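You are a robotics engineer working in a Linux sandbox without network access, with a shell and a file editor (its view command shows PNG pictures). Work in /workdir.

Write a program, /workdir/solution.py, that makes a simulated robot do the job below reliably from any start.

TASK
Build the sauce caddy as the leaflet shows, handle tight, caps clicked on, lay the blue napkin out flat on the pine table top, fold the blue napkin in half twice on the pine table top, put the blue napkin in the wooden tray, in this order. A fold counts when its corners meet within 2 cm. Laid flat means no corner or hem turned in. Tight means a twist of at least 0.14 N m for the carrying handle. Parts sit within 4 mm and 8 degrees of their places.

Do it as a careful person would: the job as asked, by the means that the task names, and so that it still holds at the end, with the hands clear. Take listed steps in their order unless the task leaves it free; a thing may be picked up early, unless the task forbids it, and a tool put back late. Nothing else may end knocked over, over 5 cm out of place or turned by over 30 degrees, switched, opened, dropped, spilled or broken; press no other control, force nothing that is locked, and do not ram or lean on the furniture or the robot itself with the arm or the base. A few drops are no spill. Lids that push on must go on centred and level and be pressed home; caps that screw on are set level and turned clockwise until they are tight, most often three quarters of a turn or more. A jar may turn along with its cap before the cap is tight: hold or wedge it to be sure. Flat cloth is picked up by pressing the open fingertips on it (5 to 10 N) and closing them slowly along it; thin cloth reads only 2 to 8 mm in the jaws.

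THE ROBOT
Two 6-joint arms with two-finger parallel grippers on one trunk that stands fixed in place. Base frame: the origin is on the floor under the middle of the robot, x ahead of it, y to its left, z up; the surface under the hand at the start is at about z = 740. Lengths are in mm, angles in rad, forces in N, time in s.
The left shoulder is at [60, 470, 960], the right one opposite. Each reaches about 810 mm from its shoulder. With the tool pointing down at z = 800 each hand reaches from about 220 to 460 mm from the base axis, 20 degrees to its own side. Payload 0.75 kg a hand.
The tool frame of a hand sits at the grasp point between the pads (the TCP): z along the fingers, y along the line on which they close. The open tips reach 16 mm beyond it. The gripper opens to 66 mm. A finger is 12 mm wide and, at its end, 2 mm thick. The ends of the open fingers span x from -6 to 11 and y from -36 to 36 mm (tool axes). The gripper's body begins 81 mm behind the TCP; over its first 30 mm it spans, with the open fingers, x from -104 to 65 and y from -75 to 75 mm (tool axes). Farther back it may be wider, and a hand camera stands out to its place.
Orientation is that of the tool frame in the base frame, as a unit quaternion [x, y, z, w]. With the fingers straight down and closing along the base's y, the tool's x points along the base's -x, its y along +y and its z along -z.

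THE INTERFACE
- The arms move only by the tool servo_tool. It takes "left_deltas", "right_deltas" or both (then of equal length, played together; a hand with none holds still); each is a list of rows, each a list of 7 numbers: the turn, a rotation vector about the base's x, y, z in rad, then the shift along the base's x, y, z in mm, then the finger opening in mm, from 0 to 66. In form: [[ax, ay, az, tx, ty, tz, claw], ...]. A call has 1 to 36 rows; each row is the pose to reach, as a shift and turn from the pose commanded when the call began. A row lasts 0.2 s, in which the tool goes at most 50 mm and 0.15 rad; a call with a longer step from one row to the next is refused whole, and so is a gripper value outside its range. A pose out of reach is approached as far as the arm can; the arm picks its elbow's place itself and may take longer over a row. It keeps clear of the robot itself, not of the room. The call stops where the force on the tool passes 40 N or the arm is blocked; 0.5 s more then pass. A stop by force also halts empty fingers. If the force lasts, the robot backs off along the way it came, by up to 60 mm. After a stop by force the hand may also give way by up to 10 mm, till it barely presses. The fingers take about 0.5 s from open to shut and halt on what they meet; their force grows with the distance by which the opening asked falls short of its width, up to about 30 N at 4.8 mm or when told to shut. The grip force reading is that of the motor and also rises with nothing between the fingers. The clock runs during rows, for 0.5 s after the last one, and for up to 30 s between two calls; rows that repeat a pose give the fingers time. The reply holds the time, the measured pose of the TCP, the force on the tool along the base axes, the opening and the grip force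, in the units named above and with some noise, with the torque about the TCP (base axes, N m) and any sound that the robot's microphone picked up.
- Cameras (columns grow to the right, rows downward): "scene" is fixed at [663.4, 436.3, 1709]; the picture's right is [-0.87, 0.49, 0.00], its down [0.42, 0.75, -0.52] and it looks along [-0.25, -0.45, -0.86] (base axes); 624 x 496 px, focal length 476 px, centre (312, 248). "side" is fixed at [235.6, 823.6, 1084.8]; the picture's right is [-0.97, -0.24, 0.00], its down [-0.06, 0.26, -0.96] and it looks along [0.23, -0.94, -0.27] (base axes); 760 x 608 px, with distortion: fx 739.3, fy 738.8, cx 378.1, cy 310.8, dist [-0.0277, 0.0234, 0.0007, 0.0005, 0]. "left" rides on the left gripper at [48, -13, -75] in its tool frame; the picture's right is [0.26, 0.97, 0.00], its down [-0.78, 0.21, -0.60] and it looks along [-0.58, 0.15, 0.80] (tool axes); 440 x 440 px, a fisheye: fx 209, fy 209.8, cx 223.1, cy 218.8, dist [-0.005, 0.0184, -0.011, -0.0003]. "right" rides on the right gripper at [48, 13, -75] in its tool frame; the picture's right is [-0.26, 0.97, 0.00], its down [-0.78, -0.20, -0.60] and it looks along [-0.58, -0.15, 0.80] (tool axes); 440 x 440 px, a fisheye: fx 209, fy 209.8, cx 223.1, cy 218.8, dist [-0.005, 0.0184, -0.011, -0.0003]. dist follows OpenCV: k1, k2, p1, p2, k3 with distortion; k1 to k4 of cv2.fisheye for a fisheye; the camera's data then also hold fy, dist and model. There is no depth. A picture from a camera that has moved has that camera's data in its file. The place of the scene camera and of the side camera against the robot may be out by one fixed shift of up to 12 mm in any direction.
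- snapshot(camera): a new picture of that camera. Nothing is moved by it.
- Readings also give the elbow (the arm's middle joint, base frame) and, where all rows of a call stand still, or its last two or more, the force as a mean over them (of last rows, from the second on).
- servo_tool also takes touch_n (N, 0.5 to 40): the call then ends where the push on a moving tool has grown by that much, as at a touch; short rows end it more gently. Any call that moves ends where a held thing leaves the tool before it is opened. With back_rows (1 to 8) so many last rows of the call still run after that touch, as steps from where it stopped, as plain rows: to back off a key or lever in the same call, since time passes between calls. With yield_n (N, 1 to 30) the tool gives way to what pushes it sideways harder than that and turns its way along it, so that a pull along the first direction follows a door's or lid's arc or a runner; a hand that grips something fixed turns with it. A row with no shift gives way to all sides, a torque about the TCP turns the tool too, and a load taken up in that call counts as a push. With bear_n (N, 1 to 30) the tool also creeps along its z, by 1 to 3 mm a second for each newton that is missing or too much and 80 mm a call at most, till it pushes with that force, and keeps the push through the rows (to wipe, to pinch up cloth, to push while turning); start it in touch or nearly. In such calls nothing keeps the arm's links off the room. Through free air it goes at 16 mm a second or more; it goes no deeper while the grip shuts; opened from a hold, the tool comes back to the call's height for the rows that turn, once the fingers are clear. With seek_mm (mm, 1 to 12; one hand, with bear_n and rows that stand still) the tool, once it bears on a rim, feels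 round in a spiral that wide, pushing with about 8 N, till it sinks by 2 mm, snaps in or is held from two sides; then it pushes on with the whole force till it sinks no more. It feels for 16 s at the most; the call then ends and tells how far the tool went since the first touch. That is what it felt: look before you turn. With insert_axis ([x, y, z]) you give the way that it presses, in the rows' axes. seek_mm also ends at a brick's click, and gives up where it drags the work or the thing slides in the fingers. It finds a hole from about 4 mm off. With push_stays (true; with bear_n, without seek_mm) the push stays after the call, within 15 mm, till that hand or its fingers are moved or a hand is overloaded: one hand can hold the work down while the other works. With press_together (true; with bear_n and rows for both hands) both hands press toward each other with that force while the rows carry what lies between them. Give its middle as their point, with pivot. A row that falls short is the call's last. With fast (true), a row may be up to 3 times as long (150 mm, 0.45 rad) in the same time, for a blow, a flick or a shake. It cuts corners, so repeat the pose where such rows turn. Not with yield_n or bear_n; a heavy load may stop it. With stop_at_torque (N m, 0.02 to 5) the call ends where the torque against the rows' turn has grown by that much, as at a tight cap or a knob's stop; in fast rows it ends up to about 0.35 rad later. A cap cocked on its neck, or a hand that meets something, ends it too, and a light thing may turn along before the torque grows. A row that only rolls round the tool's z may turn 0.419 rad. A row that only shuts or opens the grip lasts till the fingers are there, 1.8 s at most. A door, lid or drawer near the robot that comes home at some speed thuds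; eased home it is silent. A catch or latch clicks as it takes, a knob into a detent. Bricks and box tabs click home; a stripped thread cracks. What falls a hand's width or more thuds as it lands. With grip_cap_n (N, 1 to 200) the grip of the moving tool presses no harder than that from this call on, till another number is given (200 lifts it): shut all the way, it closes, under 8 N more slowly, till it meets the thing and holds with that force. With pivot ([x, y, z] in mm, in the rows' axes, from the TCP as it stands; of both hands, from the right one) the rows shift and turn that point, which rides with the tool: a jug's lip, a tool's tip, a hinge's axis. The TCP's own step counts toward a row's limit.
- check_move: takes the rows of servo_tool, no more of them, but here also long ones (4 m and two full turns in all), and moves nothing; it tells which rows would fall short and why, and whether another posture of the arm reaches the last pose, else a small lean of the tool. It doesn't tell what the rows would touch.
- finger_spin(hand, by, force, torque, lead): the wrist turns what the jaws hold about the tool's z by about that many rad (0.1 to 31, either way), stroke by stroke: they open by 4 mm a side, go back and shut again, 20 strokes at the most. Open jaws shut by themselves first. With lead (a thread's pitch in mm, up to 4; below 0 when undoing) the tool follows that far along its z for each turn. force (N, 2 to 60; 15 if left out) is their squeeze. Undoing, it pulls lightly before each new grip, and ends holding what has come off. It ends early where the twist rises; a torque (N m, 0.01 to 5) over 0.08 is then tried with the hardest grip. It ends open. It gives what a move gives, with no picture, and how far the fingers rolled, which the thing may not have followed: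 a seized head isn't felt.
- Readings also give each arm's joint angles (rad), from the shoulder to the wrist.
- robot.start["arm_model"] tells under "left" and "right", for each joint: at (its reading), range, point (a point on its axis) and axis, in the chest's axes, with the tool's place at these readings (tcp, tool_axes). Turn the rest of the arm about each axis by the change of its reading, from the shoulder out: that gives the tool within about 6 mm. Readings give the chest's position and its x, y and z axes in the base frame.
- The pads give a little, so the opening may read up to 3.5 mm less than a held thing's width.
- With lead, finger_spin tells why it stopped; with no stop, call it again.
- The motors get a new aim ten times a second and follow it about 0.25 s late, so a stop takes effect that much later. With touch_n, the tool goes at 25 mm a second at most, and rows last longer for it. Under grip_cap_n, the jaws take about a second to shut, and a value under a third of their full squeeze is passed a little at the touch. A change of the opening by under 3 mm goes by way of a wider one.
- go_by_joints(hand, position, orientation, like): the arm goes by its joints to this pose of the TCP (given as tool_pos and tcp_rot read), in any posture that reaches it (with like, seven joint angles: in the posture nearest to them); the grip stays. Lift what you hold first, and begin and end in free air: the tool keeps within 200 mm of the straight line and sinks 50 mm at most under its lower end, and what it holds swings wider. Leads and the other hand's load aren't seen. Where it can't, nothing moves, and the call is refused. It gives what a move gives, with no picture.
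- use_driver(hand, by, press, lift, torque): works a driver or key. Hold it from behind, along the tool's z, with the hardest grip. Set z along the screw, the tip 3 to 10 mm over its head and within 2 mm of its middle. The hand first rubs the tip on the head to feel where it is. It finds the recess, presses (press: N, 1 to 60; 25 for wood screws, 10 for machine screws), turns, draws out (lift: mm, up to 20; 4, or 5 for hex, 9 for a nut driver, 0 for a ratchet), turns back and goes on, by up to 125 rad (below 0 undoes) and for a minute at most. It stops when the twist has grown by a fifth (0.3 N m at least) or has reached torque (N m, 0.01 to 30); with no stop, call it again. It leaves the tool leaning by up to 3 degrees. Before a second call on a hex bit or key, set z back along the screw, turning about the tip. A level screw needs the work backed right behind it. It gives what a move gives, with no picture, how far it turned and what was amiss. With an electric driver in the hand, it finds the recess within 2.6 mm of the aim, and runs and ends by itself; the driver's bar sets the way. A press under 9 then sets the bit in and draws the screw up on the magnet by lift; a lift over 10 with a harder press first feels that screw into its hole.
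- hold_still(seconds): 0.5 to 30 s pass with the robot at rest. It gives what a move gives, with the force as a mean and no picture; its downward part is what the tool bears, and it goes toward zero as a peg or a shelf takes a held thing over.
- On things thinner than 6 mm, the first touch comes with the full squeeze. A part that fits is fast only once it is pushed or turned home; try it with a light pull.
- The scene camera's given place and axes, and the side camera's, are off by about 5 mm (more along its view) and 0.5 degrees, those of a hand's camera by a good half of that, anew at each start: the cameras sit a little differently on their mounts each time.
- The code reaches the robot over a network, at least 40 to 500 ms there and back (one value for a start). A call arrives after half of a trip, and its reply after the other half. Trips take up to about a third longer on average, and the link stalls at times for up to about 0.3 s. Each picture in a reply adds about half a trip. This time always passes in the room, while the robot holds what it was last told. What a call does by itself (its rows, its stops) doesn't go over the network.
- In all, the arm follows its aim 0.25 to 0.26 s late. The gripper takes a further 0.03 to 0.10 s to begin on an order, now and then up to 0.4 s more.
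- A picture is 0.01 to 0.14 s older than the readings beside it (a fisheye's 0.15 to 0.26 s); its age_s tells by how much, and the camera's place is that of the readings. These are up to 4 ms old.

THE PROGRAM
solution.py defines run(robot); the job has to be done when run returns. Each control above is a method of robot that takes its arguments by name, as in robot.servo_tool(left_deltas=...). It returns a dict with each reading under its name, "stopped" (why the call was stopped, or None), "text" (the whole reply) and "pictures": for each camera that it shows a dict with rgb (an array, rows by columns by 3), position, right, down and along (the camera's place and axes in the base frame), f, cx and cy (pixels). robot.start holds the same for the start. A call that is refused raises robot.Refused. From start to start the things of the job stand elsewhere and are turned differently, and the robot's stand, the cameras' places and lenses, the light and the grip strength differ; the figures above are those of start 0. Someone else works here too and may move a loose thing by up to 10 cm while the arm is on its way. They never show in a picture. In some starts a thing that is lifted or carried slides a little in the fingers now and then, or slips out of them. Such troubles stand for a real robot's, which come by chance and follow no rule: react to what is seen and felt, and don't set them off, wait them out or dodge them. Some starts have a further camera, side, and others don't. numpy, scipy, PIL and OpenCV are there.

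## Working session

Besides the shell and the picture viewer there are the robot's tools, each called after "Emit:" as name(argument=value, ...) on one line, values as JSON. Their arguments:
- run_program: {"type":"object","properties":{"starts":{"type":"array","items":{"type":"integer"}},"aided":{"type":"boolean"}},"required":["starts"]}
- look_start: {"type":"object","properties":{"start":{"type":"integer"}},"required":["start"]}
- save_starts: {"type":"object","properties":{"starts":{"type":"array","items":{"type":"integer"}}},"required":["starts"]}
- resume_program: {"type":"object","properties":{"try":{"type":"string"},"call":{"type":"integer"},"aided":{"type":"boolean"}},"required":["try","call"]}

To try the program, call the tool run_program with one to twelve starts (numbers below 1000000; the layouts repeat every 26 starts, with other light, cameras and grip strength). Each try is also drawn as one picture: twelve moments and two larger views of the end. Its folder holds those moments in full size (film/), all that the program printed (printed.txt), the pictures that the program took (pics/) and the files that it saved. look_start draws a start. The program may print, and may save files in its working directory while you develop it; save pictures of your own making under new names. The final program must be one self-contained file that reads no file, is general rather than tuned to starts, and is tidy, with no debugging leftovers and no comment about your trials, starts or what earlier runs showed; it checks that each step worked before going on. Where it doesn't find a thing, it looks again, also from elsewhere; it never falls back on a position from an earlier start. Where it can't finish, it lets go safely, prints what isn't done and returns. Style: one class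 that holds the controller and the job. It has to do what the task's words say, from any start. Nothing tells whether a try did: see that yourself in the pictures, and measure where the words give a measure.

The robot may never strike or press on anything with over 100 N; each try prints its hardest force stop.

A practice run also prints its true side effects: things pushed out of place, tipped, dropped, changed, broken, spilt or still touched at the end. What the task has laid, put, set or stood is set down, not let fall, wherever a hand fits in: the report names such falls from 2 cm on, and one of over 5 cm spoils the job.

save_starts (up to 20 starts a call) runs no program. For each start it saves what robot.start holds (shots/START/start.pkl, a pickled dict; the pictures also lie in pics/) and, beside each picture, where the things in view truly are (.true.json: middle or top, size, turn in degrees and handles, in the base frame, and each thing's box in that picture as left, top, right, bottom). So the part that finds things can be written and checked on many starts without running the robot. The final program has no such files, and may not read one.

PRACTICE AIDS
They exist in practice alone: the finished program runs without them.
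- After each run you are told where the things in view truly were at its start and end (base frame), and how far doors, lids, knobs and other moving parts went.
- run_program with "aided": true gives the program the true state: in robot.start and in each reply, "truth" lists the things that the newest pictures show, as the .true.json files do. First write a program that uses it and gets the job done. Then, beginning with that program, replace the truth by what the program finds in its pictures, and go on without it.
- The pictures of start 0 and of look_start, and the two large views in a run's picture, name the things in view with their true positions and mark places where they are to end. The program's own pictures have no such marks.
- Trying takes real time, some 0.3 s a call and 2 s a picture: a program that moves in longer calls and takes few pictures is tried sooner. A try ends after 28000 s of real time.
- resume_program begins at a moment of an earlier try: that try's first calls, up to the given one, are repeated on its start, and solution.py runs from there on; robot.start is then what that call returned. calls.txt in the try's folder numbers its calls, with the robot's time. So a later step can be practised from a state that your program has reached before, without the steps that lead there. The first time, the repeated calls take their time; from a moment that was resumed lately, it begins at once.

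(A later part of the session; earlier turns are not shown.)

View /workdir/v/a.png

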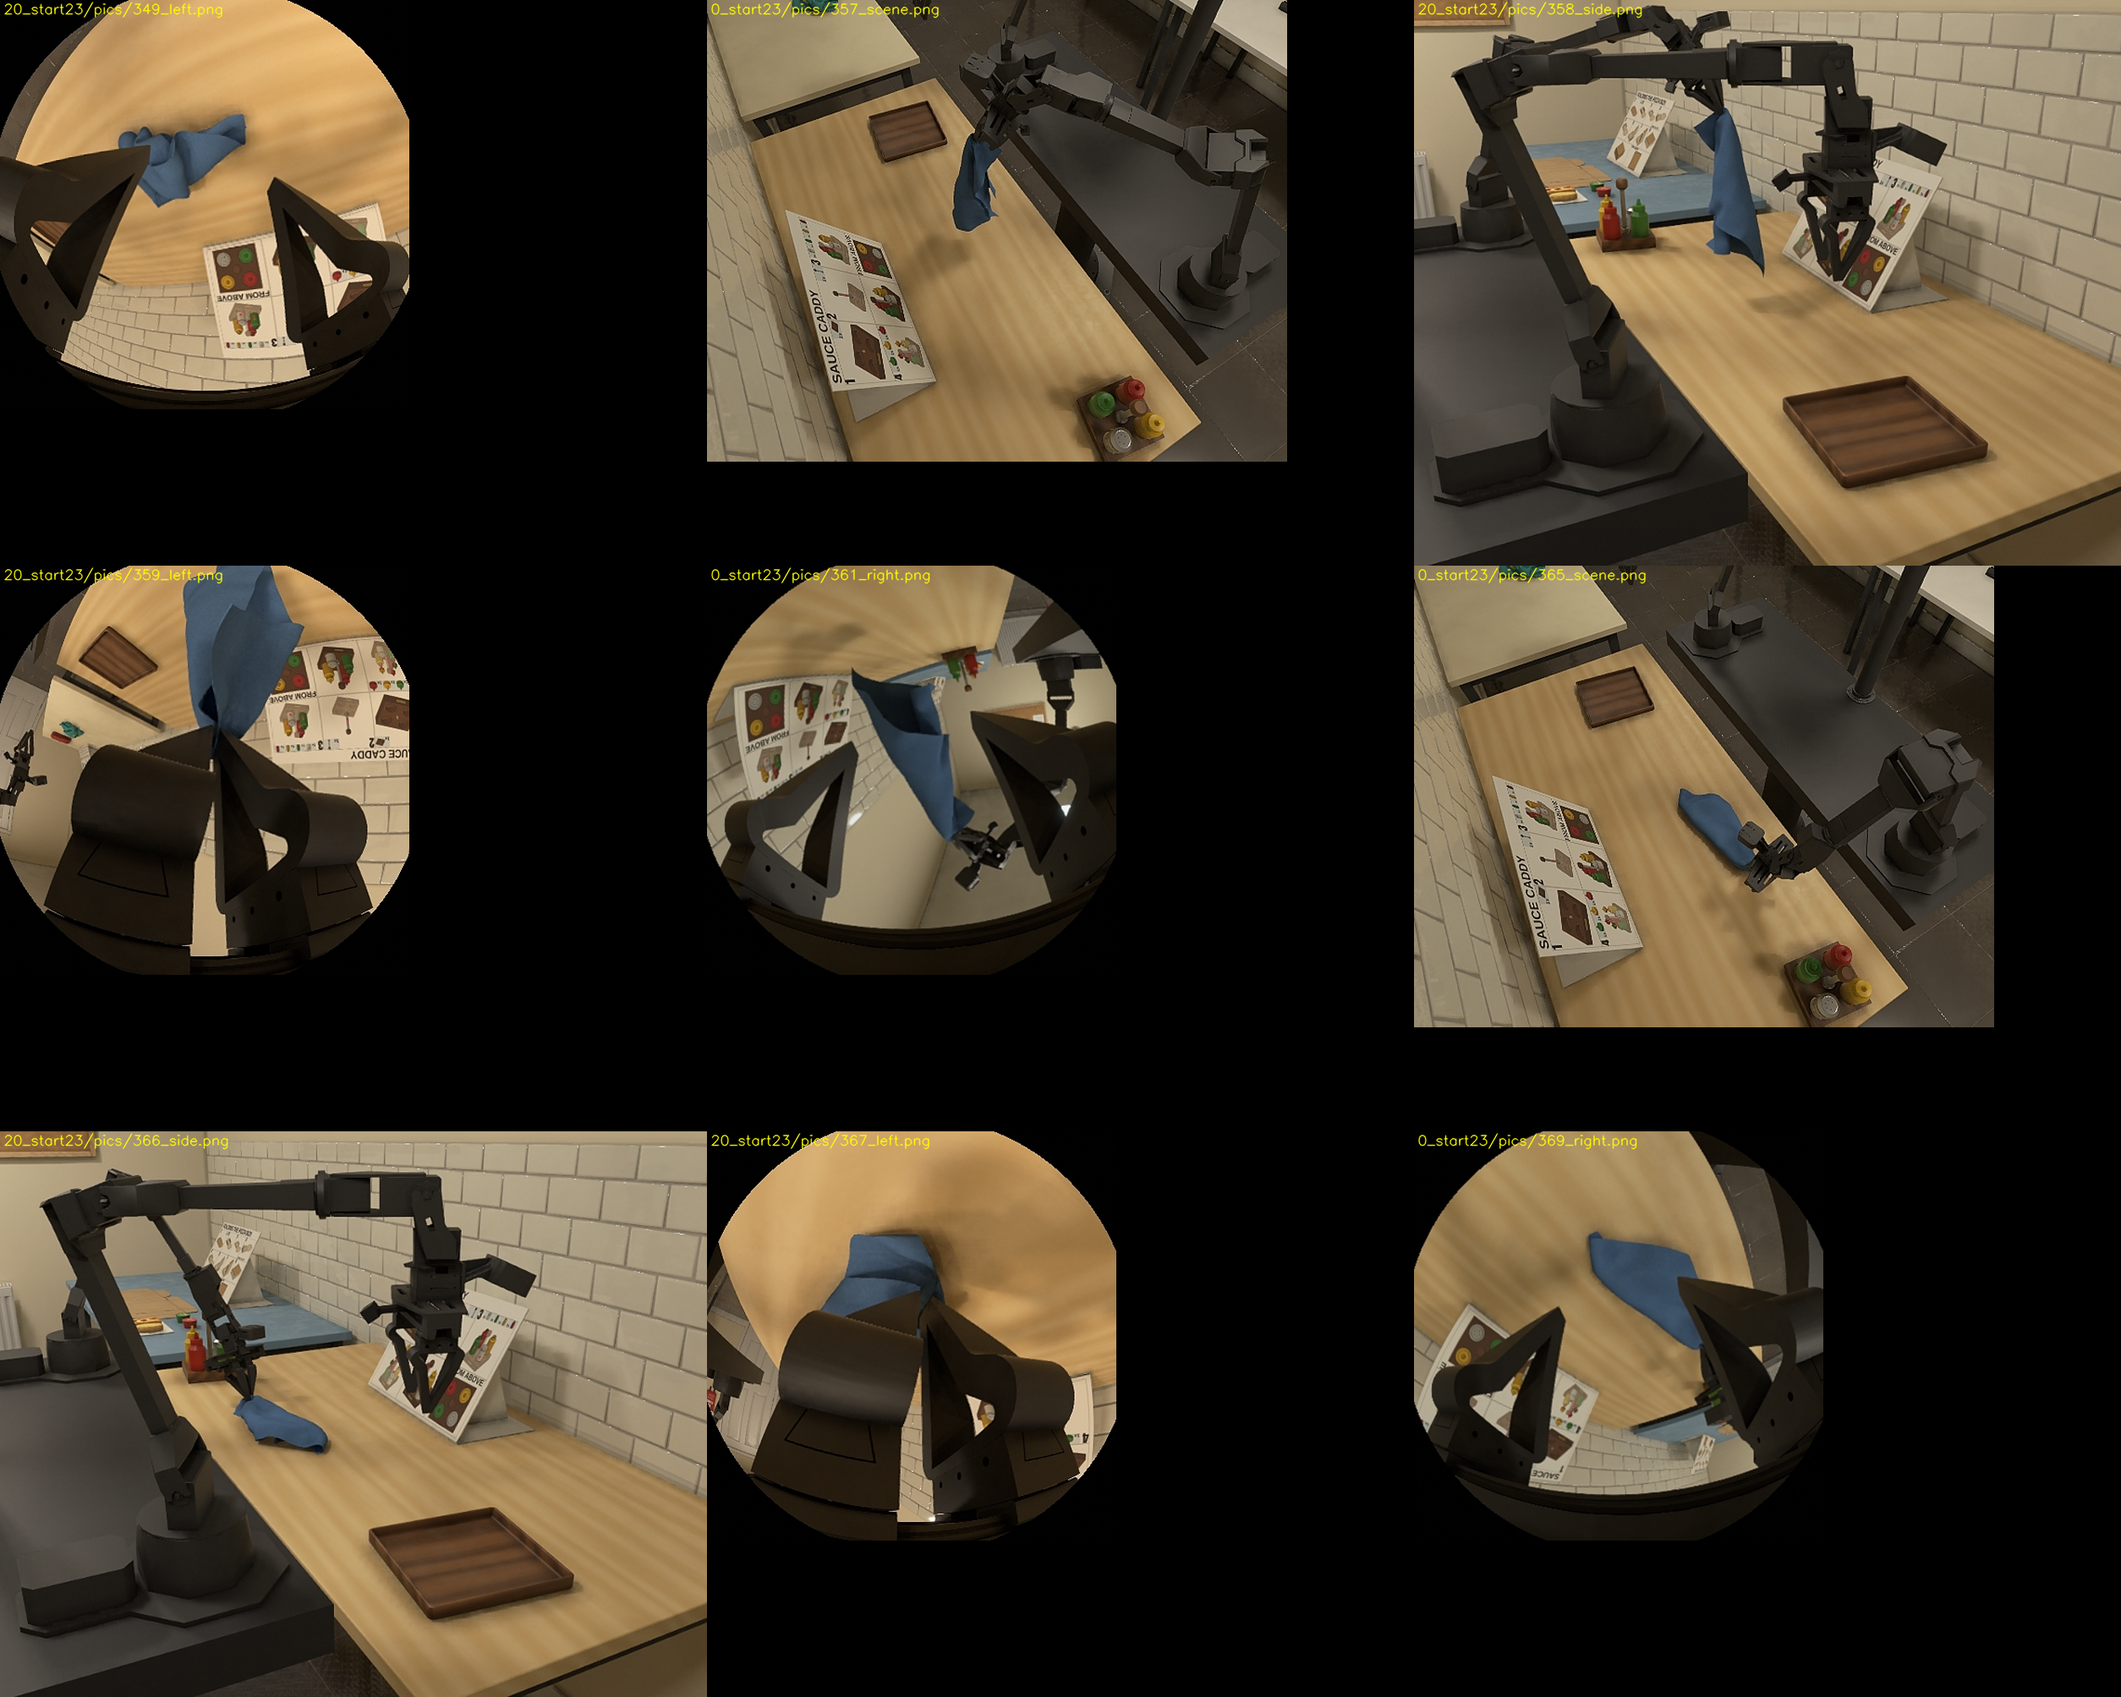

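```bash
cd /workdir; ls; wc -l src/*; cat src/10_geometry.py src/20_vision.py
```

```text
dev
pics
runs
shots
solution.py
src
start0
v
  179 src/10_geometry.py
  368 src/20_vision.py
   58 src/30_room.py
  137 src/50_motion.py
  265 src/60_seeing.py
  132 src/70_planning.py
  293 src/80_caddy.py
    3 src/99_run.py
 1435 total
"""Builds the sauce caddy, then spreads the napkin, folds it twice and lays it in the tray.

Lengths are in mm and angles in rad. A pose is a position and a rotation matrix in the base
frame. The arms and cameras are calibrated against the things on the table at the start, and
every thing is looked at again just before and after it is handled.
"""
from itertools import product
from types import SimpleNamespace as Record

import cv2
import numpy as np
from scipy.spatial import KDTree
from scipy.spatial.transform import Rotation

UP = np.array([0., 0., 1.])
TABLE = 740.
GAMMA = 1.9

# The robot.
HANDS = ('left', 'right')
SIDE = {'left': 1, 'right': -1}
OTHER = {'left': 'right', 'right': 'left'}
SHOULDER = {hand: np.array([60., 470. * SIDE[hand], 960.]) for hand in HANDS}
UPPER_ARM, CRANK, FOREARM, HAND_LENGTH = 305.94, 0.1974, 300., 199.7
JOINT_LOW = np.array([-2.9, -1.7, 0.52, -2.9, -1.7, -2.9])
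JOINT_HIGH = np.array([2.9, 1.205, 2.9, 2.9, 2.08, 2.9])
OPEN, HOVER = 66., 55.
TILTS = np.array([0, .15, .3, .45, .6, .7, .8, .9, 1., 1.2, 1.45, -.15, -.3, -.5])
# The inner and outer edge of the shut finger on the tool's +y side: (outward along y, tip, root).
FINGER_EDGES = [(-1, (-2.7, .15, 12), (-19.7, 5, -35)), (1, (9.35, 2.85, 12), (14.7, 14.65, -15))]
# The left hand's first views: its place, the spot it points at, its heading. The right mirrors it.
SURVEY = [(330, 540, 1090, 430, 440, -.3), (500, 600, 1040, 520, 420, -1.4),
          (540, 340, 1020, 530, 290, -2.2), (390, 380, 980, 400, 240, -.4),
          (320, 230, 1110, 450, 170, -.2), (400, 50, 1050, 500, -20, -.5),
          (410, 100, 990, 450, 190, 1.), (470, 310, 1010, 620, 300, 0.)]

# The things. Round ones are given by their outline, as (radius, height) from the foot up.
PROFILE = {
    'bottle': [(20.5, 0), (22.5, 2), (22.5, 72), (12, 83), (12, 93.5), (10.5, 95)],
    'cap': [(15.6, 0), (15.8, 14), (5, 15), (2.3, 32)],
    'salt': [(20.5, 0), (22.5, 2), (22.5, 69), (17, 74.5), (8, 76)],
    'handle': [(12, 0), (12, 12), (6, 13), (6, 114), (10, 114), (15, 120), (15, 136), (10, 142)],
}
CYLINDERS = {'bottle': [(22.5, 0, 78), (12, 78, 95)], 'cap': [(16, 0, 14), (5, 14, 32)],
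             'salt': [(22.5, 0, 76)], 'handle': [(12, 0, 12), (6, 12, 114), (15, 114, 142)]}
# Where each part is gripped: the height on it, that point's place in the tool frame, the width there.
GRASP = {'bottle': (90., (3, 0, 11), 24.), 'cap': (8., (3, 0, 11), 32.),
         'salt': (62., (3, 0, 9), 45.), 'handle': (128., (0, 0, 4), 30.)}
BOX = {'caddy': (68., 68., 28.), 'tray': (110., 110., 22.), 'table': (350., 700., 0.)}
WELL_OFFSET, WELL_RADIUS, WELL_FLOOR = 36., 23.4, 8.
CAP_SEAT = 84.
LEAFLET_HALF, LEAFLET_LEAN, LEAFLET_HEIGHT, LEAFLET_DEPTH = 210., 152., 265., 193.
SAUCES = ('green', 'yellow', 'red')
# The leaflet's plan, seen from above with the caddy's brass plate toward -y.
WELL_OF = {'red': (-1, 1), 'yellow': (1, 1), 'green': (-1, -1), 'white': (1, -1)}


# ---------------------------------------------------------------- geometry

def rot_x(angle):
    c, s = np.cos(angle), np.sin(angle)
    return np.array([[1., 0, 0], [0, c, -s], [0, s, c]])


def rot_y(angle):
    c, s = np.cos(angle), np.sin(angle)
    return np.array([[c, 0, s], [0, 1., 0], [-s, 0, c]])


def rot_z(angle):
    c, s = np.cos(angle), np.sin(angle)
    return np.array([[c, -s, 0], [s, c, 0], [0, 0, 1.]])


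def turn(vector):
    return cv2.Rodrigues(np.array(vector, float))[0]


def turn_vector(rot):
    return Rotation.from_matrix(rot).as_rotvec()


def norm(v):
    return np.linalg.norm(v, axis=-1)


def unit(v):
    return v / (norm(v)[..., None] + 1e-9)


def bearing(v):
    return np.arctan2(v[1], v[0])


def wrap(angle, period=2 * np.pi):
    return (angle + period / 2) % period - period / 2


def least_turned(rot, former):
    """Of the four rotations in which a square looks the same, the nearest to the former one."""
    return rot_z(wrap(bearing((rot @ former.T)[:, 0]), np.pi / 2)) @ former


def at_height(point, z):
    return np.array([point[0], point[1], z], float)


def compose(a, b):
    return a[0] + a[1] @ b[0], a[1] @ b[1]


def invert(pose):
    return -pose[0] @ pose[1], pose[1].T


def ring(radius, z, count):
    angle = np.arange(count) * 2 * np.pi / count
    return np.c_[radius * np.cos(angle), radius * np.sin(angle), np.full(count, float(z))]


def grid(centre, half_x, half_y, step):
    x, y = np.meshgrid(np.arange(-half_x, half_x + .1, step), np.arange(-half_y, half_y + .1, step))
    return np.c_[x.ravel(), y.ravel(), np.zeros(x.size)] + centre


def pointing(heading, tilt=0., spin=0.):
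    """A tool that points down, tilted toward the heading, then spun about its own z."""
    return rot_z(heading) @ rot_y(np.pi - tilt) @ rot_z(spin)


def aimed(direction, heading):
    """A tool that points along the direction, with its camera looking toward the heading."""
    z = unit(direction)
    y = unit(np.cross(rot_z(heading)[:, 0], z))
    return np.c_[np.cross(y, z), y, z]


def arm_frames(hand, q):
    """Elbow, wrist and tool rotation at the joint angles q."""
    sign = -SIDE[hand]
    upper = rot_z(sign * q[0]) @ rot_y(q[1] + CRANK)
    fore = upper @ rot_y(q[2] - CRANK)
    elbow = SHOULDER[hand] + upper[:, 2] * UPPER_ARM
    rot = fore @ rot_z(sign * q[3]) @ rot_y(q[4]) @ rot_z(sign * q[5])
    return elbow, elbow + fore[:, 2] * FOREARM, rot


def forward(hand, q):
    _, wrist, rot = arm_frames(hand, q)
    return wrist + rot[:, 2] * HAND_LENGTH, rot


def inverse(hand, pos, rot, roll=0.):
    """Joint angles for a pose, the forearm's nearest to roll; beyond reach, the stretched arm's."""
    sign = -SIDE[hand]
    wrist = pos - rot[:, 2] * HAND_LENGTH - SHOULDER[hand]
    span = norm(wrist)
    heading, pitch = bearing(wrist), np.arccos(wrist[2] / span)
    excess = UPPER_ARM ** 2 - FOREARM ** 2
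    upper = pitch - np.arccos(min(1., (span ** 2 + excess) / (2 * UPPER_ARM * span)))
    fore = pitch + np.arccos(np.clip((span ** 2 - excess) / (2 * FOREARM * span), -1, 1))
    m = (rot_z(heading) @ rot_y(fore)).T @ rot
    bend = 1 if np.cos(sign * np.arctan2(m[1, 2], m[0, 2]) - roll) > 0 else -1
    return np.array([sign * heading, upper - CRANK, fore - upper + CRANK,
                     sign * bearing(bend * m[:, 2]), bend * np.arccos(np.clip(m[2, 2], -1, 1)),
                     sign * np.arctan2(bend * m[2, 1], -bend * m[2, 0])])


def within_limits(q):
    return ((q > JOINT_LOW) & (q < JOINT_HIGH)).all(-1)


def between(a, b, count):
    """Evenly spaced poses after a, up to b."""
    swing = turn_vector(b[1] @ a[1].T)
    return [(a[0] + (b[0] - a[0]) * t, turn(swing * t) @ a[1])
            for t in np.arange(1, count + 1) / count]


# ---------------------------------------------------------------- pictures

def lens(view, x, y):
    k = view.dist
    r2 = np.minimum(x * x + y * y, 1)
    gain = 1 + r2 * (k[0] + r2 * (k[1] + r2 * k[4]))
    return np.stack([x * gain + 2 * k[2] * x * y + k[3] * (r2 + 2 * x * x),
                     y * gain + 2 * k[3] * x * y + k[2] * (r2 + 2 * y * y)], -1)


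def fisheye_gain(view, angle):
    return np.polyval(np.r_[view.dist[3::-1], 1], np.minimum(angle * angle, 1.7))


def project(view, points):
    local = (np.asarray(points, float) - view.pos) @ view.rot
    if view.fisheye:
        radius = np.hypot(local[..., 0], local[..., 1]) + 1e-9
        angle = np.arctan2(radius, local[..., 2])
        plane = local[..., :2] * (angle * fisheye_gain(view, angle) / radius)[..., None]
    else:
        depth = np.maximum(local[..., 2], 1)
        plane = lens(view, local[..., 0] / depth, local[..., 1] / depth)
    return plane * view.focal + view.centre


def rays(view, pixels):
    plane = (np.asarray(pixels, float) - view.centre) / view.focal
    if view.fisheye:
        angle = radius = norm(plane)[..., None] + 1e-9
        for _ in range(5):
            angle = radius / fisheye_gain(view, angle)
        local = np.concatenate([plane * np.sin(angle) / radius, np.cos(angle)], -1)
    else:
        ideal = plane
        for _ in range(5):
            ideal = ideal + plane - lens(view, ideal[..., 0], ideal[..., 1])
        local = unit(np.concatenate([ideal, np.ones_like(ideal[..., :1])], -1))
    return local @ view.rot.T


def sample(image, pixels):
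    """The image's values at these pixels, scaled to 0..1; 0 outside it."""
    flat = np.clip(pixels, -9, 9999).astype(np.float32).reshape(-1, 2)
    padded = np.zeros(((len(flat) // 256 + 1) * 256, 2), np.float32)
    padded[:len(flat)] = flat
    values = cv2.remap(image, padded.reshape(-1, 256, 2), None, cv2.INTER_LINEAR)
    values = values.reshape(-1, *image.shape[2:])[:len(flat)]
    return values.reshape(np.shape(pixels)[:-1] + image.shape[2:]) / np.float32(255)


def ramp(x, zero, one):
    return np.clip((x - zero) / (one - zero), 0, 1)


def smoothed(rgb):
    return cv2.GaussianBlur(rgb.astype(np.float32), (0, 0), .7) + 4


def pine_colour(rgb):
    """The table's colour, which serves as a camera's white balance."""
    image = smoothed(rgb)
    warm, cool = np.log(image[..., 0] / image[..., 1]), np.log(image[..., 2] / image[..., 1])
    wood = (warm > .05) & (warm < .55) & (cool < -.3) & (cool > -.85) & (image[..., 1] > 70)
    return np.median(image[wood], 0) if wood.sum() > 500 else np.array([190., 148., 92.])


def colour_maps(rgb, pine):
    """How much each pixel looks like each material, 0..255."""
    red, green, blue = cv2.split(np.log(smoothed(rgb) / pine.astype(np.float32)))
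    a, b = red - green, blue - green
    maps = dict(
        red=ramp(a, .42, .6),
        green=ramp(a, -.3, -.5) * ramp(b, .35, .15),
        yellow=ramp(b, -.3, -.55) * ramp(a, -.2, -.1) * ramp(a, .35, .25),
        blue=ramp(b - a, .8, 1.05) * ramp(b, .4, .55) * ramp(a, -.3, -.45),
        brown=(ramp(a + .35 * b, .04, .09) * ramp(a, -.1, -.04) * ramp(a, .6, .48)
               * ramp(green, -.15, -.35)),
        white=ramp(b, .09, .2) * ramp(b - a, 1, .8) * ramp(green, -1, -.75) * ramp(a, .05, -.03),
        dark=ramp(red, -.85, -1.15) * ramp(a, .04, -.02) * ramp(a, -.5, -.4) * ramp(b - a, 1, .85),
        pine=ramp(abs(a), .14, .08) * ramp(abs(b + .03), .28, .18) * ramp(green, -.9, -.7))
    # Toward its outline a glossy part mirrors the table, and only a tint of its own colour is left.
    maps.update({'red tint': ramp(a, .2, .48) * ramp(b, -.5, -.35),
                 'green tint': ramp(a + b, -.18, -.5) * ramp(a, -.07, -.2),
                 'yellow tint': ramp(b, -.2, -.5) * ramp(a, -.2, -.1) * ramp(a, .35, .25)})
    for colour in SAUCES:
        maps[colour + ' tint'] = np.maximum(maps[colour], maps[colour + ' tint'])
    return {name: (value * 255).astype(np.uint8) for name, value in maps.items()}


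def blank_out(mask, pixels, margin):
    """Clears the hull of these pixels in a mask."""
    hull = cv2.convexHull(np.clip(pixels, -2000, 2000).astype(np.int32))
    cv2.fillConvexPoly(mask, hull, 0)
    cv2.polylines(mask, [hull], True, 0, 2 * margin)


def finger_pieces(gap):
    """Convex clouds of points, in the tool frame, that cover the two fingers."""
    sections = np.array([(16, -1.5, 9, 0, 2), (-24, -16, 17, 3.5, 19), (-33, -19, 25, 4.5, 25),
                         (-45, -24, 29, 5, 28), (-72, -27, 27, 5, 28)])
    for side, (a, b) in product((-1, 1), zip(sections, sections[1:])):
        yield np.array([(x, side * (gap / 2 + y), z) for z, x0, x1, y0, y1 in np.linspace(a, b, 3)
                        for x, y in product(np.linspace(x0, x1, 3), np.linspace(y0, y1, 3))])


# ---------------------------------------------------------------- finding things

def template(kind):
    """Points that lie within and just outside a thing's outline; x faces the camera if round."""
    if kind == 'leaflet':
        slope = np.array([LEAFLET_LEAN, 0, LEAFLET_HEIGHT])
        across = np.linspace(15 - LEAFLET_HALF, LEAFLET_HALF - 15, 9)
        inside = [slope * .05 + (0, y, 0) for y in across]
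        inside += [slope * t + (0, y, 0) for t in (.15, .3, .45, .6) for y in across[[0, -1]]]
        outside = [(-14, y, 0) for y in across]
        outside += [(x, y * (LEAFLET_HALF + 18), z) for x, z in ((4, 0), (8, 12), (14, 24))
                    for y in (-1, 1)]
        return np.array(inside), np.array(outside, float)
    if kind in BOX:
        half_x, half_y, top = BOX[kind]
        edge = np.array([rot_z(k * np.pi / 2) @ (1, t, 0)
                         for k in range(4) for t in np.linspace(-.9, .9, 5)])
        margin = {'caddy': 9, 'tray': 12, 'table': 18}[kind]
        inside = edge * (half_x - margin, half_y - margin, 0) + UP * top * .7
        outside = edge * (half_x + 2 * margin, half_y + 2 * margin, 0) + UP * top / 2
        return np.vstack([(25, 0, top / 2), inside]), outside
    if kind == 'handle':
        return np.vstack([UP * 128, ring(9, 123, 6), ring(9, 134, 6)]), np.vstack(
            [ring(23, 128, 4)[1::2], ring(23, 116, 8)[[1, 7]], ring(23, 140, 8)[3:6]])
    radius, top = {'bottle': (22.5, 80), 'cap': (16, 14), 'salt': (22.5, 72)}[kind]
    inside = [UP * top / 2] + [ring(radius - 6, top * t, 6) for t in (.2, .5, .85)]
    outside = [ring(radius + 8, top * t, 4)[1::2] for t in (.3, .8)]
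    outside += [ring(radius + 8, -2, 8)[[7, 0, 1]], ring(radius + 8, top + 10, 8)[3:6]]
    return np.vstack(inside), np.vstack(outside)


def contrast(view, thing, places, yaw):
    """How well the thing stands out at each place, and how far the view can tell."""
    inside, outside = template(thing.kind)
    points = np.vstack([inside, outside])
    if thing.kind in PROFILE:
        toward = unit((view.pos - places) * (1, 1, 0))
        axes = np.stack([toward, np.cross(UP, toward), np.broadcast_to(UP, toward.shape)], 1)
    else:
        axes = rot_z(yaw).T
    pixels = project(view, places[:, None] + points @ axes)
    seen = sample({'table': view.free, 'leaflet': view.open}.get(thing.kind, view.real), pixels)
    like = sample(view.maps[thing.colour], pixels)
    if thing.kind == 'leaflet':
        like = (like + 1 - sample(view.maps['pine'], pixels)) / 2
    parts = slice(len(inside)), slice(len(inside), None)
    inner, outer = [(like * seen)[:, part].sum(1) / (seen[:, part].sum(1) + .5) for part in parts]
    share = np.minimum(*[seen[:, part].mean(1) for part in parts])
    detail = ramp(view.focal[0] / norm(places - view.pos), .15, .6)
    return inner - 1.3 * outer, ramp(share, .1 if thing.kind == 'table' else .35, .85) * detail


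def search(views, thing, places, yaws=(0.,)):
    """The place and yaw at which the views together show the thing best, with a score."""
    if thing.kind not in ('table', 'leaflet'):
        core = places + template(thing.kind)[0][0]
        votes = sum(sample(np.minimum(view.maps[thing.colour], view.real), project(view, core))
                    for view in views)
        places = places[votes >= .35 * votes.max()]
    best = (-np.inf, None, None)
    for yaw in yaws:
        scores, weights = np.array([contrast(view, thing, places, yaw)
                                    for view in views]).transpose(1, 0, 2)
        total = (scores * weights).sum(0) / (weights.sum(0) + .04 + .04 * len(views))
        if total.max() > best[0]:
            best = (float(total.max()), places[total.argmax()].copy(), yaw)
    return best


def brassiness(view, pos, rot):
    """How much yellower the middle of the caddy's -y side is than its ends, and how well it is seen."""
    half, _, top = BOX['caddy']
    patches = np.array([[(x + dx, -half, top / 2 + dz) for dx in (-9, -3, 3, 9) for dz in (-3, 0, 3)]
                        for x in (-36, -6, 6, 36)]) @ rot.T + pos
    pixels, sight = project(view, patches), view.pos - patches[1, 0]
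    colours = sample(view.smooth, pixels).mean(1) + .015
    yellow = np.log(colours[:, 1] / colours[:, 2])
    rows = -top * view.focal[0] * (sight @ rot[:, 1]) / (sight @ sight)
    clear = min(sample(view.open, pixels).mean(1).min(),
                sample(view.maps['brown'], pixels[[0, 3]]).mean(1).min())
    return yellow[1:3].min() - yellow[[0, 3]].max(), ramp(rows, 2, 7) * ramp(clear, .4, .8)


# ---------------------------------------------------------------- measuring things

def round_outline(profile, eye):
    """Points, tangents and outward normals along a round thing's outline, seen from eye."""
    knots = np.array([(0, profile[0][1]), *profile, (0, profile[-1][1])], float)
    steps = np.diff(knots, axis=0)
    lengths = norm(steps)
    out, up = steps[:, 1] / lengths, -steps[:, 0] / lengths
    distance = np.hypot(eye[0], eye[1]) + 1e-6
    angles = (np.arange(40) + .5) * np.pi / 20
    facing = (out[:, None] * (distance * np.cos(angles) - knots[:-1, :1])
              + (up * (eye[2] - knots[:-1, 1]))[:, None])
    rows = []
    for i in range(1, len(knots) - 1):
        if steps[i - 1, 0] * steps[i, 1] > steps[i - 1, 1] * steps[i, 0]:
            rows += [(*knots[i], angle, 0, 0, 1, out[i - 1] + out[i], up[i - 1] + up[i])
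                     for angle in angles[facing[i - 1] * facing[i] < 0]
                     ][::max(1, int(18 / knots[i, 0]))]
        if abs(out[i]) > 1e-6:
            cosine = (knots[i, 0] - up[i] * (eye[2] - knots[i, 1]) / out[i]) / distance
            count = int(lengths[i] / 3) if abs(cosine) < 1 else 0
            rows += [(*(knots[i] + steps[i] * (j + .5) / count), side * np.arccos(cosine),
                      *steps[i] / lengths[i], 0, out[i], up[i])
                     for j in range(count) for side in (-1, 1)]
    radius, z, angle, along_r, along_z, around, out_r, out_z = np.array(rows).T
    c, s = np.cos(angle + bearing(eye)), np.sin(angle + bearing(eye))
    points = np.c_[radius * c, radius * s, z]
    tangents = np.c_[along_r * c - around * s, along_r * s + around * c, along_z]
    normals = unit(np.cross(tangents, points - eye))
    normals *= np.sign((normals * np.c_[out_r * c, out_r * s, out_z]).sum(1))[:, None]
    beside = points + normals * .8
    sight = beside[:, None] + unit(beside - eye)[:, None] * (
        np.linspace(-1.1, 1.1, 111)[:, None] * knots[-1, 1])
    body = np.interp(sight[..., 2], knots[:, 1] + 1e-6 * np.arange(len(knots)), knots[:, 0])
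    clear = (norm(sight[..., :2]) >= body).all(1)
    return points[clear], tangents[clear], normals[clear]


def box_outline(size, eye):
    parts = []
    for k in range(4):
        normal, tangent, _ = rot_z(k * np.pi / 2).T
        reach, half = size[k % 2], size[1 - k % 2]
        along = np.linspace(-.92, .92, int(20 + half / 8))[:, None] * half
        points = normal * reach + along * tangent + UP * (0 if eye @ normal > reach else size[2])
        parts.append([points, np.tile(tangent, along.shape), np.tile(normal, along.shape)])
    return np.concatenate(parts, 1)


def outlines(thing, eye):
    """The thing's edges as (points, tangents, normals, material within), in its own frame."""
    if thing.kind in PROFILE:
        edge = np.array(round_outline(PROFILE[thing.kind], eye))
        if thing.fitted:
            edge = edge[:, edge[0, :, 2] + thing.pos[2] > TABLE + BOX['caddy'][2] + 2]
        if thing.kind == 'handle':
            knob = edge[0, :, 2] > 113
            return [(*edge[:, knob], 'brown'), (*edge[:, ~knob], None)]
        return [(*edge, None if thing.kind == 'salt' else thing.colour + ' tint')]
    edge = box_outline(BOX[thing.kind], eye)
    if thing.kind == 'table':
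        edge = edge[:, edge[2, :, 0] < .5]
    found = [(*edge, thing.colour)]
    if thing.kind == 'caddy':
        spokes = ring(1, 0, 32)
        found += [(spokes * WELL_RADIUS + (x * WELL_OFFSET, y * WELL_OFFSET, BOX['caddy'][2]),
                   np.cross(UP, spokes), spokes, 'well') for x, y in WELL_OF.values()]
    return found


def trace(view, thing, edge, reach):
    """Finds an expected edge within reach pixels; returns its sighting."""
    local, tangents, normals, material = edge
    points = local @ thing.rot.T + thing.pos
    pixels = project(view, points)
    across = unit((project(view, points + tangents @ thing.rot.T * .2) - pixels)[:, ::-1] * (1, -1))
    outward = project(view, points + normals @ thing.rot.T * .2) - pixels
    across *= np.sign((outward * across).sum(1))[:, None]
    offsets = np.arange(-reach - 2.5, reach + 2.6, .5)
    lines = pixels[:, None] + across[:, None] * offsets[:, None]
    colours, free = sample(view.smooth, lines), sample(view.free, lines)
    light = colours.mean(2)
    slope = norm(colours[:, 6:-4] - colours[:, 4:-6])
    score = slope / (light[:, 5:-5] + .08)
    if material == 'finger':
        score *= (light[:, 10:] > 1.3 * light[:, :-10]) * sample(view.maps['dark'], lines)[:, :-10]
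        free[:] = 1
    elif material == 'well':
        wood = sample(view.maps['brown'], lines)
        score *= (light[:, 7:-3] > light[:, 3:-7]) * wood[:, 10:] * wood[:, :-10]
    elif material:
        like = sample(view.maps[material], lines)
        score = np.sqrt(score) * .4 * np.clip(like[:, :-10] - like[:, 10:], 0, 1)
    offsets = offsets[5:-5]
    peak = np.zeros_like(slope, bool)
    peak[:, 2:-2] = (slope[:, 2:-2] >= slope[:, 1:-3]) & (slope[:, 2:-2] >= slope[:, 3:-1])
    score = score * peak * np.exp(-.5 * (offsets / reach) ** 2)
    row, best = np.arange(len(local)), score.argmax(1).clip(2, len(offsets) - 3)
    linear = colours ** GAMMA
    before, middle, after = [norm(linear[row, best + k + 2] - linear[row, best + k]) for k in (2, 4, 6)]
    shift = offsets[best] + np.clip(
        .5 * (before - after) / np.minimum(before - 2 * middle + after, -1e-6), -.9, .9)
    good = ((score[row, best] > .04) & (free[row, best + 1] > .99) & (free[row, best + 9] > .99)
            & (free[:, free.shape[1] // 2] > .99) & ((points - view.pos) @ view.rot[:, 2] > 10))
    return Record(view=view, thing=thing, points=local[good], across=across[good],
                  pixels=(pixels + across * shift[:, None])[good],
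                  expected=int((free[:, free.shape[1] // 2] > .99).sum()))


def unknown(sigma):
    """Values to be estimated, each expected within its sigma of zero."""
    return Record(value=np.zeros(len(sigma)), sigma=np.array(sigma, float))


def displaced(pose, twist):
    return compose(pose, (twist[3:], turn(twist[:3])))


def on_table(thing):
    """How far a fit may turn and shift a thing that stands on the table."""
    return [0, 0, .2 * (thing.kind in ('caddy', 'tray')), 30, 30, 0]


def loosen(thing, sigma, frame=None):
    """Lets a fit turn and shift the thing about a frame (its own by default)."""
    frame = frame or (thing.pos, thing.rot)
    within = compose(invert(frame), (thing.pos, thing.rot))
    change = unknown(np.maximum(sigma, 1e-5))
    thing.unknowns = [change]
    thing.pose = lambda: compose(displaced(frame, change.value), within)
    return change


def sensitivity(frame, columns, size):
    """Updates a view's or a thing's pose; returns how it turns and shifts with the unknowns."""
    frame.pos, frame.rot = frame.pose()
    result = np.zeros((6, size))
    for block in frame.unknowns:
        for i, column in enumerate(columns.get(id(block), ())):
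            block.value[i] += 1e-5
            pos, rot = frame.pose()
            block.value[i] -= 1e-5
            spin = rot @ frame.rot.T
            result[:, column] = np.r_[spin[2, 1], spin[0, 2], spin[1, 0], pos - frame.pos] / 1e-5
    return result


def misfit(sighting, shift=0.):
    points = sighting.points @ sighting.thing.rot.T + sighting.thing.pos + shift
    return ((project(sighting.view, points) - sighting.pixels) * sighting.across).sum(1)


def adjust(sightings, blocks, noise, rounds=4):
    """Robust least squares: fits the blocks of unknowns to the sightings."""
    sigma = np.concatenate([block.sigma for block in blocks])
    ends = np.cumsum([len(block.sigma) for block in blocks])
    columns = {id(b): np.arange(end - len(b.sigma), end) for b, end in zip(blocks, ends)}
    frames = {id(frame): frame for s in sightings for frame in (s.view, s.thing)}
    for tolerance in np.geomspace(2 * noise, .7 * noise, rounds):
        moves = {key: sensitivity(frame, columns, len(sigma)) for key, frame in frames.items()}
        normal = np.diag(sigma ** -2.)
        gradient = np.concatenate([block.value for block in blocks]) / sigma ** 2
        for s in sightings:
            error = misfit(s)
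            pull = np.stack([misfit(s, step) - error for step in np.eye(3) * .01], 1) / .01
            points = s.points @ s.thing.rot.T + s.thing.pos
            rows = np.c_[np.cross(points - s.thing.pos, pull), pull,
                         -np.cross(points - s.view.pos, pull), -pull]
            weighted = rows.T / (1 + (error / tolerance) ** 2) ** 2 / noise ** 2
            chain = np.vstack([moves[id(s.thing)], moves[id(s.view)]])
            normal += chain.T @ (weighted @ rows) @ chain
            gradient += chain.T @ (weighted @ error)
        step = np.linalg.solve(normal, gradient)
        for block in blocks:
            block.value -= step[columns[id(block)]]
    for frame in frames.values():
        frame.pos, frame.rot = frame.pose()
```

```bash
cd /workdir; cat src/30_room.py src/50_motion.py
```

```text
# ---------------------------------------------------------------- room to move

def hand_spheres(hand, gap):
    """Spheres (x, y, z, radius) that cover the gripper, in the tool frame."""
    spheres = [(-12, 0, -112, 34), (-75, 0, -116, 28), (-97, 0, -116, 28), (0, 0, -150, 42),
               (0, 0, -200, 45), (53, -13 * SIDE[hand], -84, 17), (-20, 0, -92, 16), (20, 0, -92, 16)]
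    spheres += [(0, y, -85, 23) for y in np.linspace(-60, 60, 7)]
    for z, y, radius, xs in ((12, 1, 4, (0, 7)), (0, 4.5, 5, (-3, 3, 8)), (-14, 8.5, 7, (-6, 8)),
                             (-29, 14, 11, (-9, 12)), (-48, 17, 13, (-13, 16)), (-66, 17, 13, (-14, 14))):
        spheres += [(x, side * (gap / 2 + y), z, radius) for x in xs for side in (-1, 1)]
    return np.array(spheres, float)


def thing_spheres(thing):
    if thing.kind == 'caddy':
        return np.c_[grid(UP * 22, 50, 50, 25), np.full(25, 22)]
    return np.array([(0, 0, z, radius) for radius, low, high in CYLINDERS[thing.kind]
                     for z in np.linspace(low + radius, max(low + radius, high - radius / 2), 4)])


def block_distance(excess):
    return norm(np.maximum(excess, 0)) + np.minimum(excess.max(-1), 0)


def distance_to(thing, points):
    local = (points - thing.pos) @ thing.rot
    x, y, z = np.moveaxis(local, -1, 0)
    if thing.kind == 'table':
        return BOX['table'][0] - x
    if thing.kind == 'leaflet':
        face = (z * LEAFLET_LEAN - x * LEAFLET_HEIGHT) / np.hypot(LEAFLET_LEAN, LEAFLET_HEIGHT)
        depth = np.max([face, x - LEAFLET_DEPTH, z - LEAFLET_HEIGHT], 0)
        return block_distance(np.stack([depth, abs(y) - LEAFLET_HALF], -1)) - 8
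    if thing.kind in BOX:
        return block_distance(abs(local) - BOX[thing.kind])
    return np.min([block_distance(np.stack([np.hypot(x, y) - radius, np.maximum(low - z, z - high)], -1))
                   for radius, low, high in CYLINDERS[thing.kind]], 0)


def hull_points(thing):
    if thing.kind in BOX:
        local = np.vstack([grid(UP * z, 1, 1, .5) for z in (0, 1)]) * BOX[thing.kind]
    else:
        local = np.vstack([ring(radius, z, 12) for radius, z in PROFILE[thing.kind]])
    return local @ thing.rot.T + thing.pos


def raised(pose, height):
    return pose[0] + UP * height, pose[1]


def grasp_on(kind, pose, heading, tilt):
    """The tool's pose for gripping a round thing that has this pose."""
    height, between_pads, _ = GRASP[kind]
    rot = pointing(heading, tilt)
    return compose(pose, (UP * height - rot @ between_pads, rot))


class Job:
    """Controls the robot and does the job. A step that can't be done raises RuntimeError."""

    def __init__(self, robot):
        self.robot = robot
        self.reading = dict(robot.start)
        self.snaps = 0
        self.things = {}
        self.heap = np.zeros((0, 3))
        self.cameras = {}
        self.arms = {}
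        for name, picture in robot.start['pictures'].items():
            camera = self.cameras[name] = Record(pine=None, mount=self.camera_pose(picture))
            if name in HANDS:
                camera.mount = compose(invert(self.read_pose(name)), camera.mount)
                camera.error = unknown([.006] * 3 + [3, 3, 6])
                self.arms[name] = Record(
                    error=unknown([.025, .02, .02, .06, .04, .05, 5, 5, 5]), gap=OPEN, load=None,
                    play=np.radians([.08, .5, .4, .15, .25, .1]), slack=np.zeros(6))
            else:
                camera.error = unknown([.009] * 3 + [8, 8, 12])

    # ------------------------------------------------------------ moving

    def call(self, control, **arguments):
        reply = getattr(self.robot, control)(**arguments)
        self.reading.update(reply)
        self.snaps += any(line.startswith('heard') and 'snap' in line for line in reply['text'].split('\n'))
        self.follow_up()
        return reply

    def read_pose(self, hand):
        return (np.array(self.reading[hand + '_tool_pos'], float),
                Rotation.from_quat(self.reading[hand + '_tcp_rot']).as_matrix())

    def gap(self, hand):
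        return self.reading[hand + '_finger_gap']

    def joints(self, hand):
        return inverse(hand, *self.read_pose(hand), self.reading[hand + '_joint angles'][4])

    def joints_for(self, hand, pose, roll=0.):
        error = self.arms[hand].error.value
        return inverse(hand, pose[0] - error[6:], pose[1], roll) - error[:6]

    def tool(self, hand, joints=None):
        """Where the tool truly is, now or at these joint readings."""
        error = self.arms[hand].error.value
        pos, rot = forward(hand, (self.joints(hand) if joints is None else joints) + error[:6])
        return pos + error[6:], rot

    def send(self, steps, **options):
        """Plays (shift, turn) steps, counted from the present command, in calls of legal size."""
        still = (np.zeros(3), np.eye(3))
        rows = {hand: [still] for hand in steps}
        for row in zip(*steps.values()):
            count = 1 + int(max(max(norm(pos - done[-1][0]) / 49.5,
                                    norm(turn_vector(rot @ done[-1][1].T)) / .148)
                                for (pos, rot), done in zip(row, rows.values())))
            for step, done in zip(row, rows.values()):
                done += between(done[-1], step, count)
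        for first in range(0, max(map(len, rows.values())) - 1, 36):
            reply = self.call('servo_tool', **options, **{
                hand + '_deltas': [np.r_[turn_vector(rot @ done[first][1].T), pos - done[first][0],
                                         self.arms[hand].gap].tolist()
                                   for pos, rot in done[first + 1:first + 37]]
                for hand, done in rows.items()})
            if reply['stopped'] or 'out of reach' in reply['text']:
                return {**reply, 'stopped': reply['stopped'] or 'out of reach'}
        return reply

    def stay(self, hands, rows, **options):
        return self.send({hand: [(np.zeros(3), np.eye(3))] * rows for hand in hands}, **options)

    def grip(self, hand, gap, **options):
        self.arms[hand].gap = gap
        return self.stay([hand], 4, **options)

    def follow(self, tracks, speed=1., rest=0, **options):
        """Moves along tracks of joint angles, leading each joint by the lag its friction causes."""
        poses = [[forward(hand, q) for q in track] for hand, track in tracks.items()]
        lengths = np.max([[max(norm(b[0] - a[0]) / 36, norm(turn_vector(b[1] @ a[1].T)) / .11)
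                           for a, b in zip(way, way[1:])] for way in poses], 0)
        marks = np.r_[0, np.cumsum(lengths + 1e-6)]
        time = np.linspace(0, 1, int(marks[-1] / speed) + 3)[1:]
        eased = marks[-1] * (time - .1 * np.sin(2 * np.pi * time) - .025 * np.sin(4 * np.pi * time))
        steps, before = {}, {}
        for hand, track in tracks.items():
            arm, start = self.arms[hand], self.read_pose(hand)
            before[hand], last, steps[hand] = arm.slack, track[0], []
            for q in np.transpose([np.interp(eased, marks, joint) for joint in np.transpose(track)]):
                arm.slack = np.clip(arm.slack + (q - last) / .0015, -1, 1)
                pos, rot = forward(hand, q + (arm.slack - before[hand]) * arm.play)
                steps[hand].append((pos - start[0], rot @ start[1].T))
                last = q
            steps[hand] += steps[hand][-1:] * rest
        reply = self.send(steps, **options)
        if not (reply['stopped'] or options) and marks[-1] < 5:
            for hand, track in tracks.items():
                arm = self.arms[hand]
                reversal = (arm.slack - before[hand]) * (abs(track[-1] - track[0]) > .02)
                short = np.clip(track[-1] - self.joints(hand), -.012, .012)
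                arm.play = np.clip(arm.play + .07 * reversal * short, 0, .022)
        return reply

    def line(self, hand, poses, start=None):
        """The track that leads straight from pose to pose."""
        track = [self.joints(hand) if start is None else start]
        for a, b in zip([self.tool(hand, track[0]), *poses], poses):
            for pose in between(a, b, 12):
                track.append(self.joints_for(hand, pose, track[-1][3]))
        return track

    def swing(self, hand, pose):
        """The track on which all joints turn evenly to a pose."""
        return list(np.linspace(self.joints(hand), self.joints_for(hand, pose), 25))

    def move(self, hand, *poses, **options):
        return self.follow({hand: self.line(hand, poses)}, **options)

    def settle(self, hand, pose, tolerance=1.5, tries=4):
        """Moves to a pose, and on until the soft arm has really got there."""
        for _ in range(tries):
            pos, rot = self.tool(hand)
            if (norm((pose[0] - pos) * (1, 1, .4)) < tolerance
                    and norm(turn_vector(pose[1] @ rot.T)) < .015 * tolerance):
                return True
            if self.move(hand, pose, speed=.5, rest=1)['stopped']:
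                break
        return False

    def empty_hands(self):
        return [hand for hand in HANDS if self.arms[hand].gap > 0]

    def rest_pose(self, hand):
        return np.array([290., 600. * SIDE[hand], 1060.]), pointing(.3 * SIDE[hand])
```

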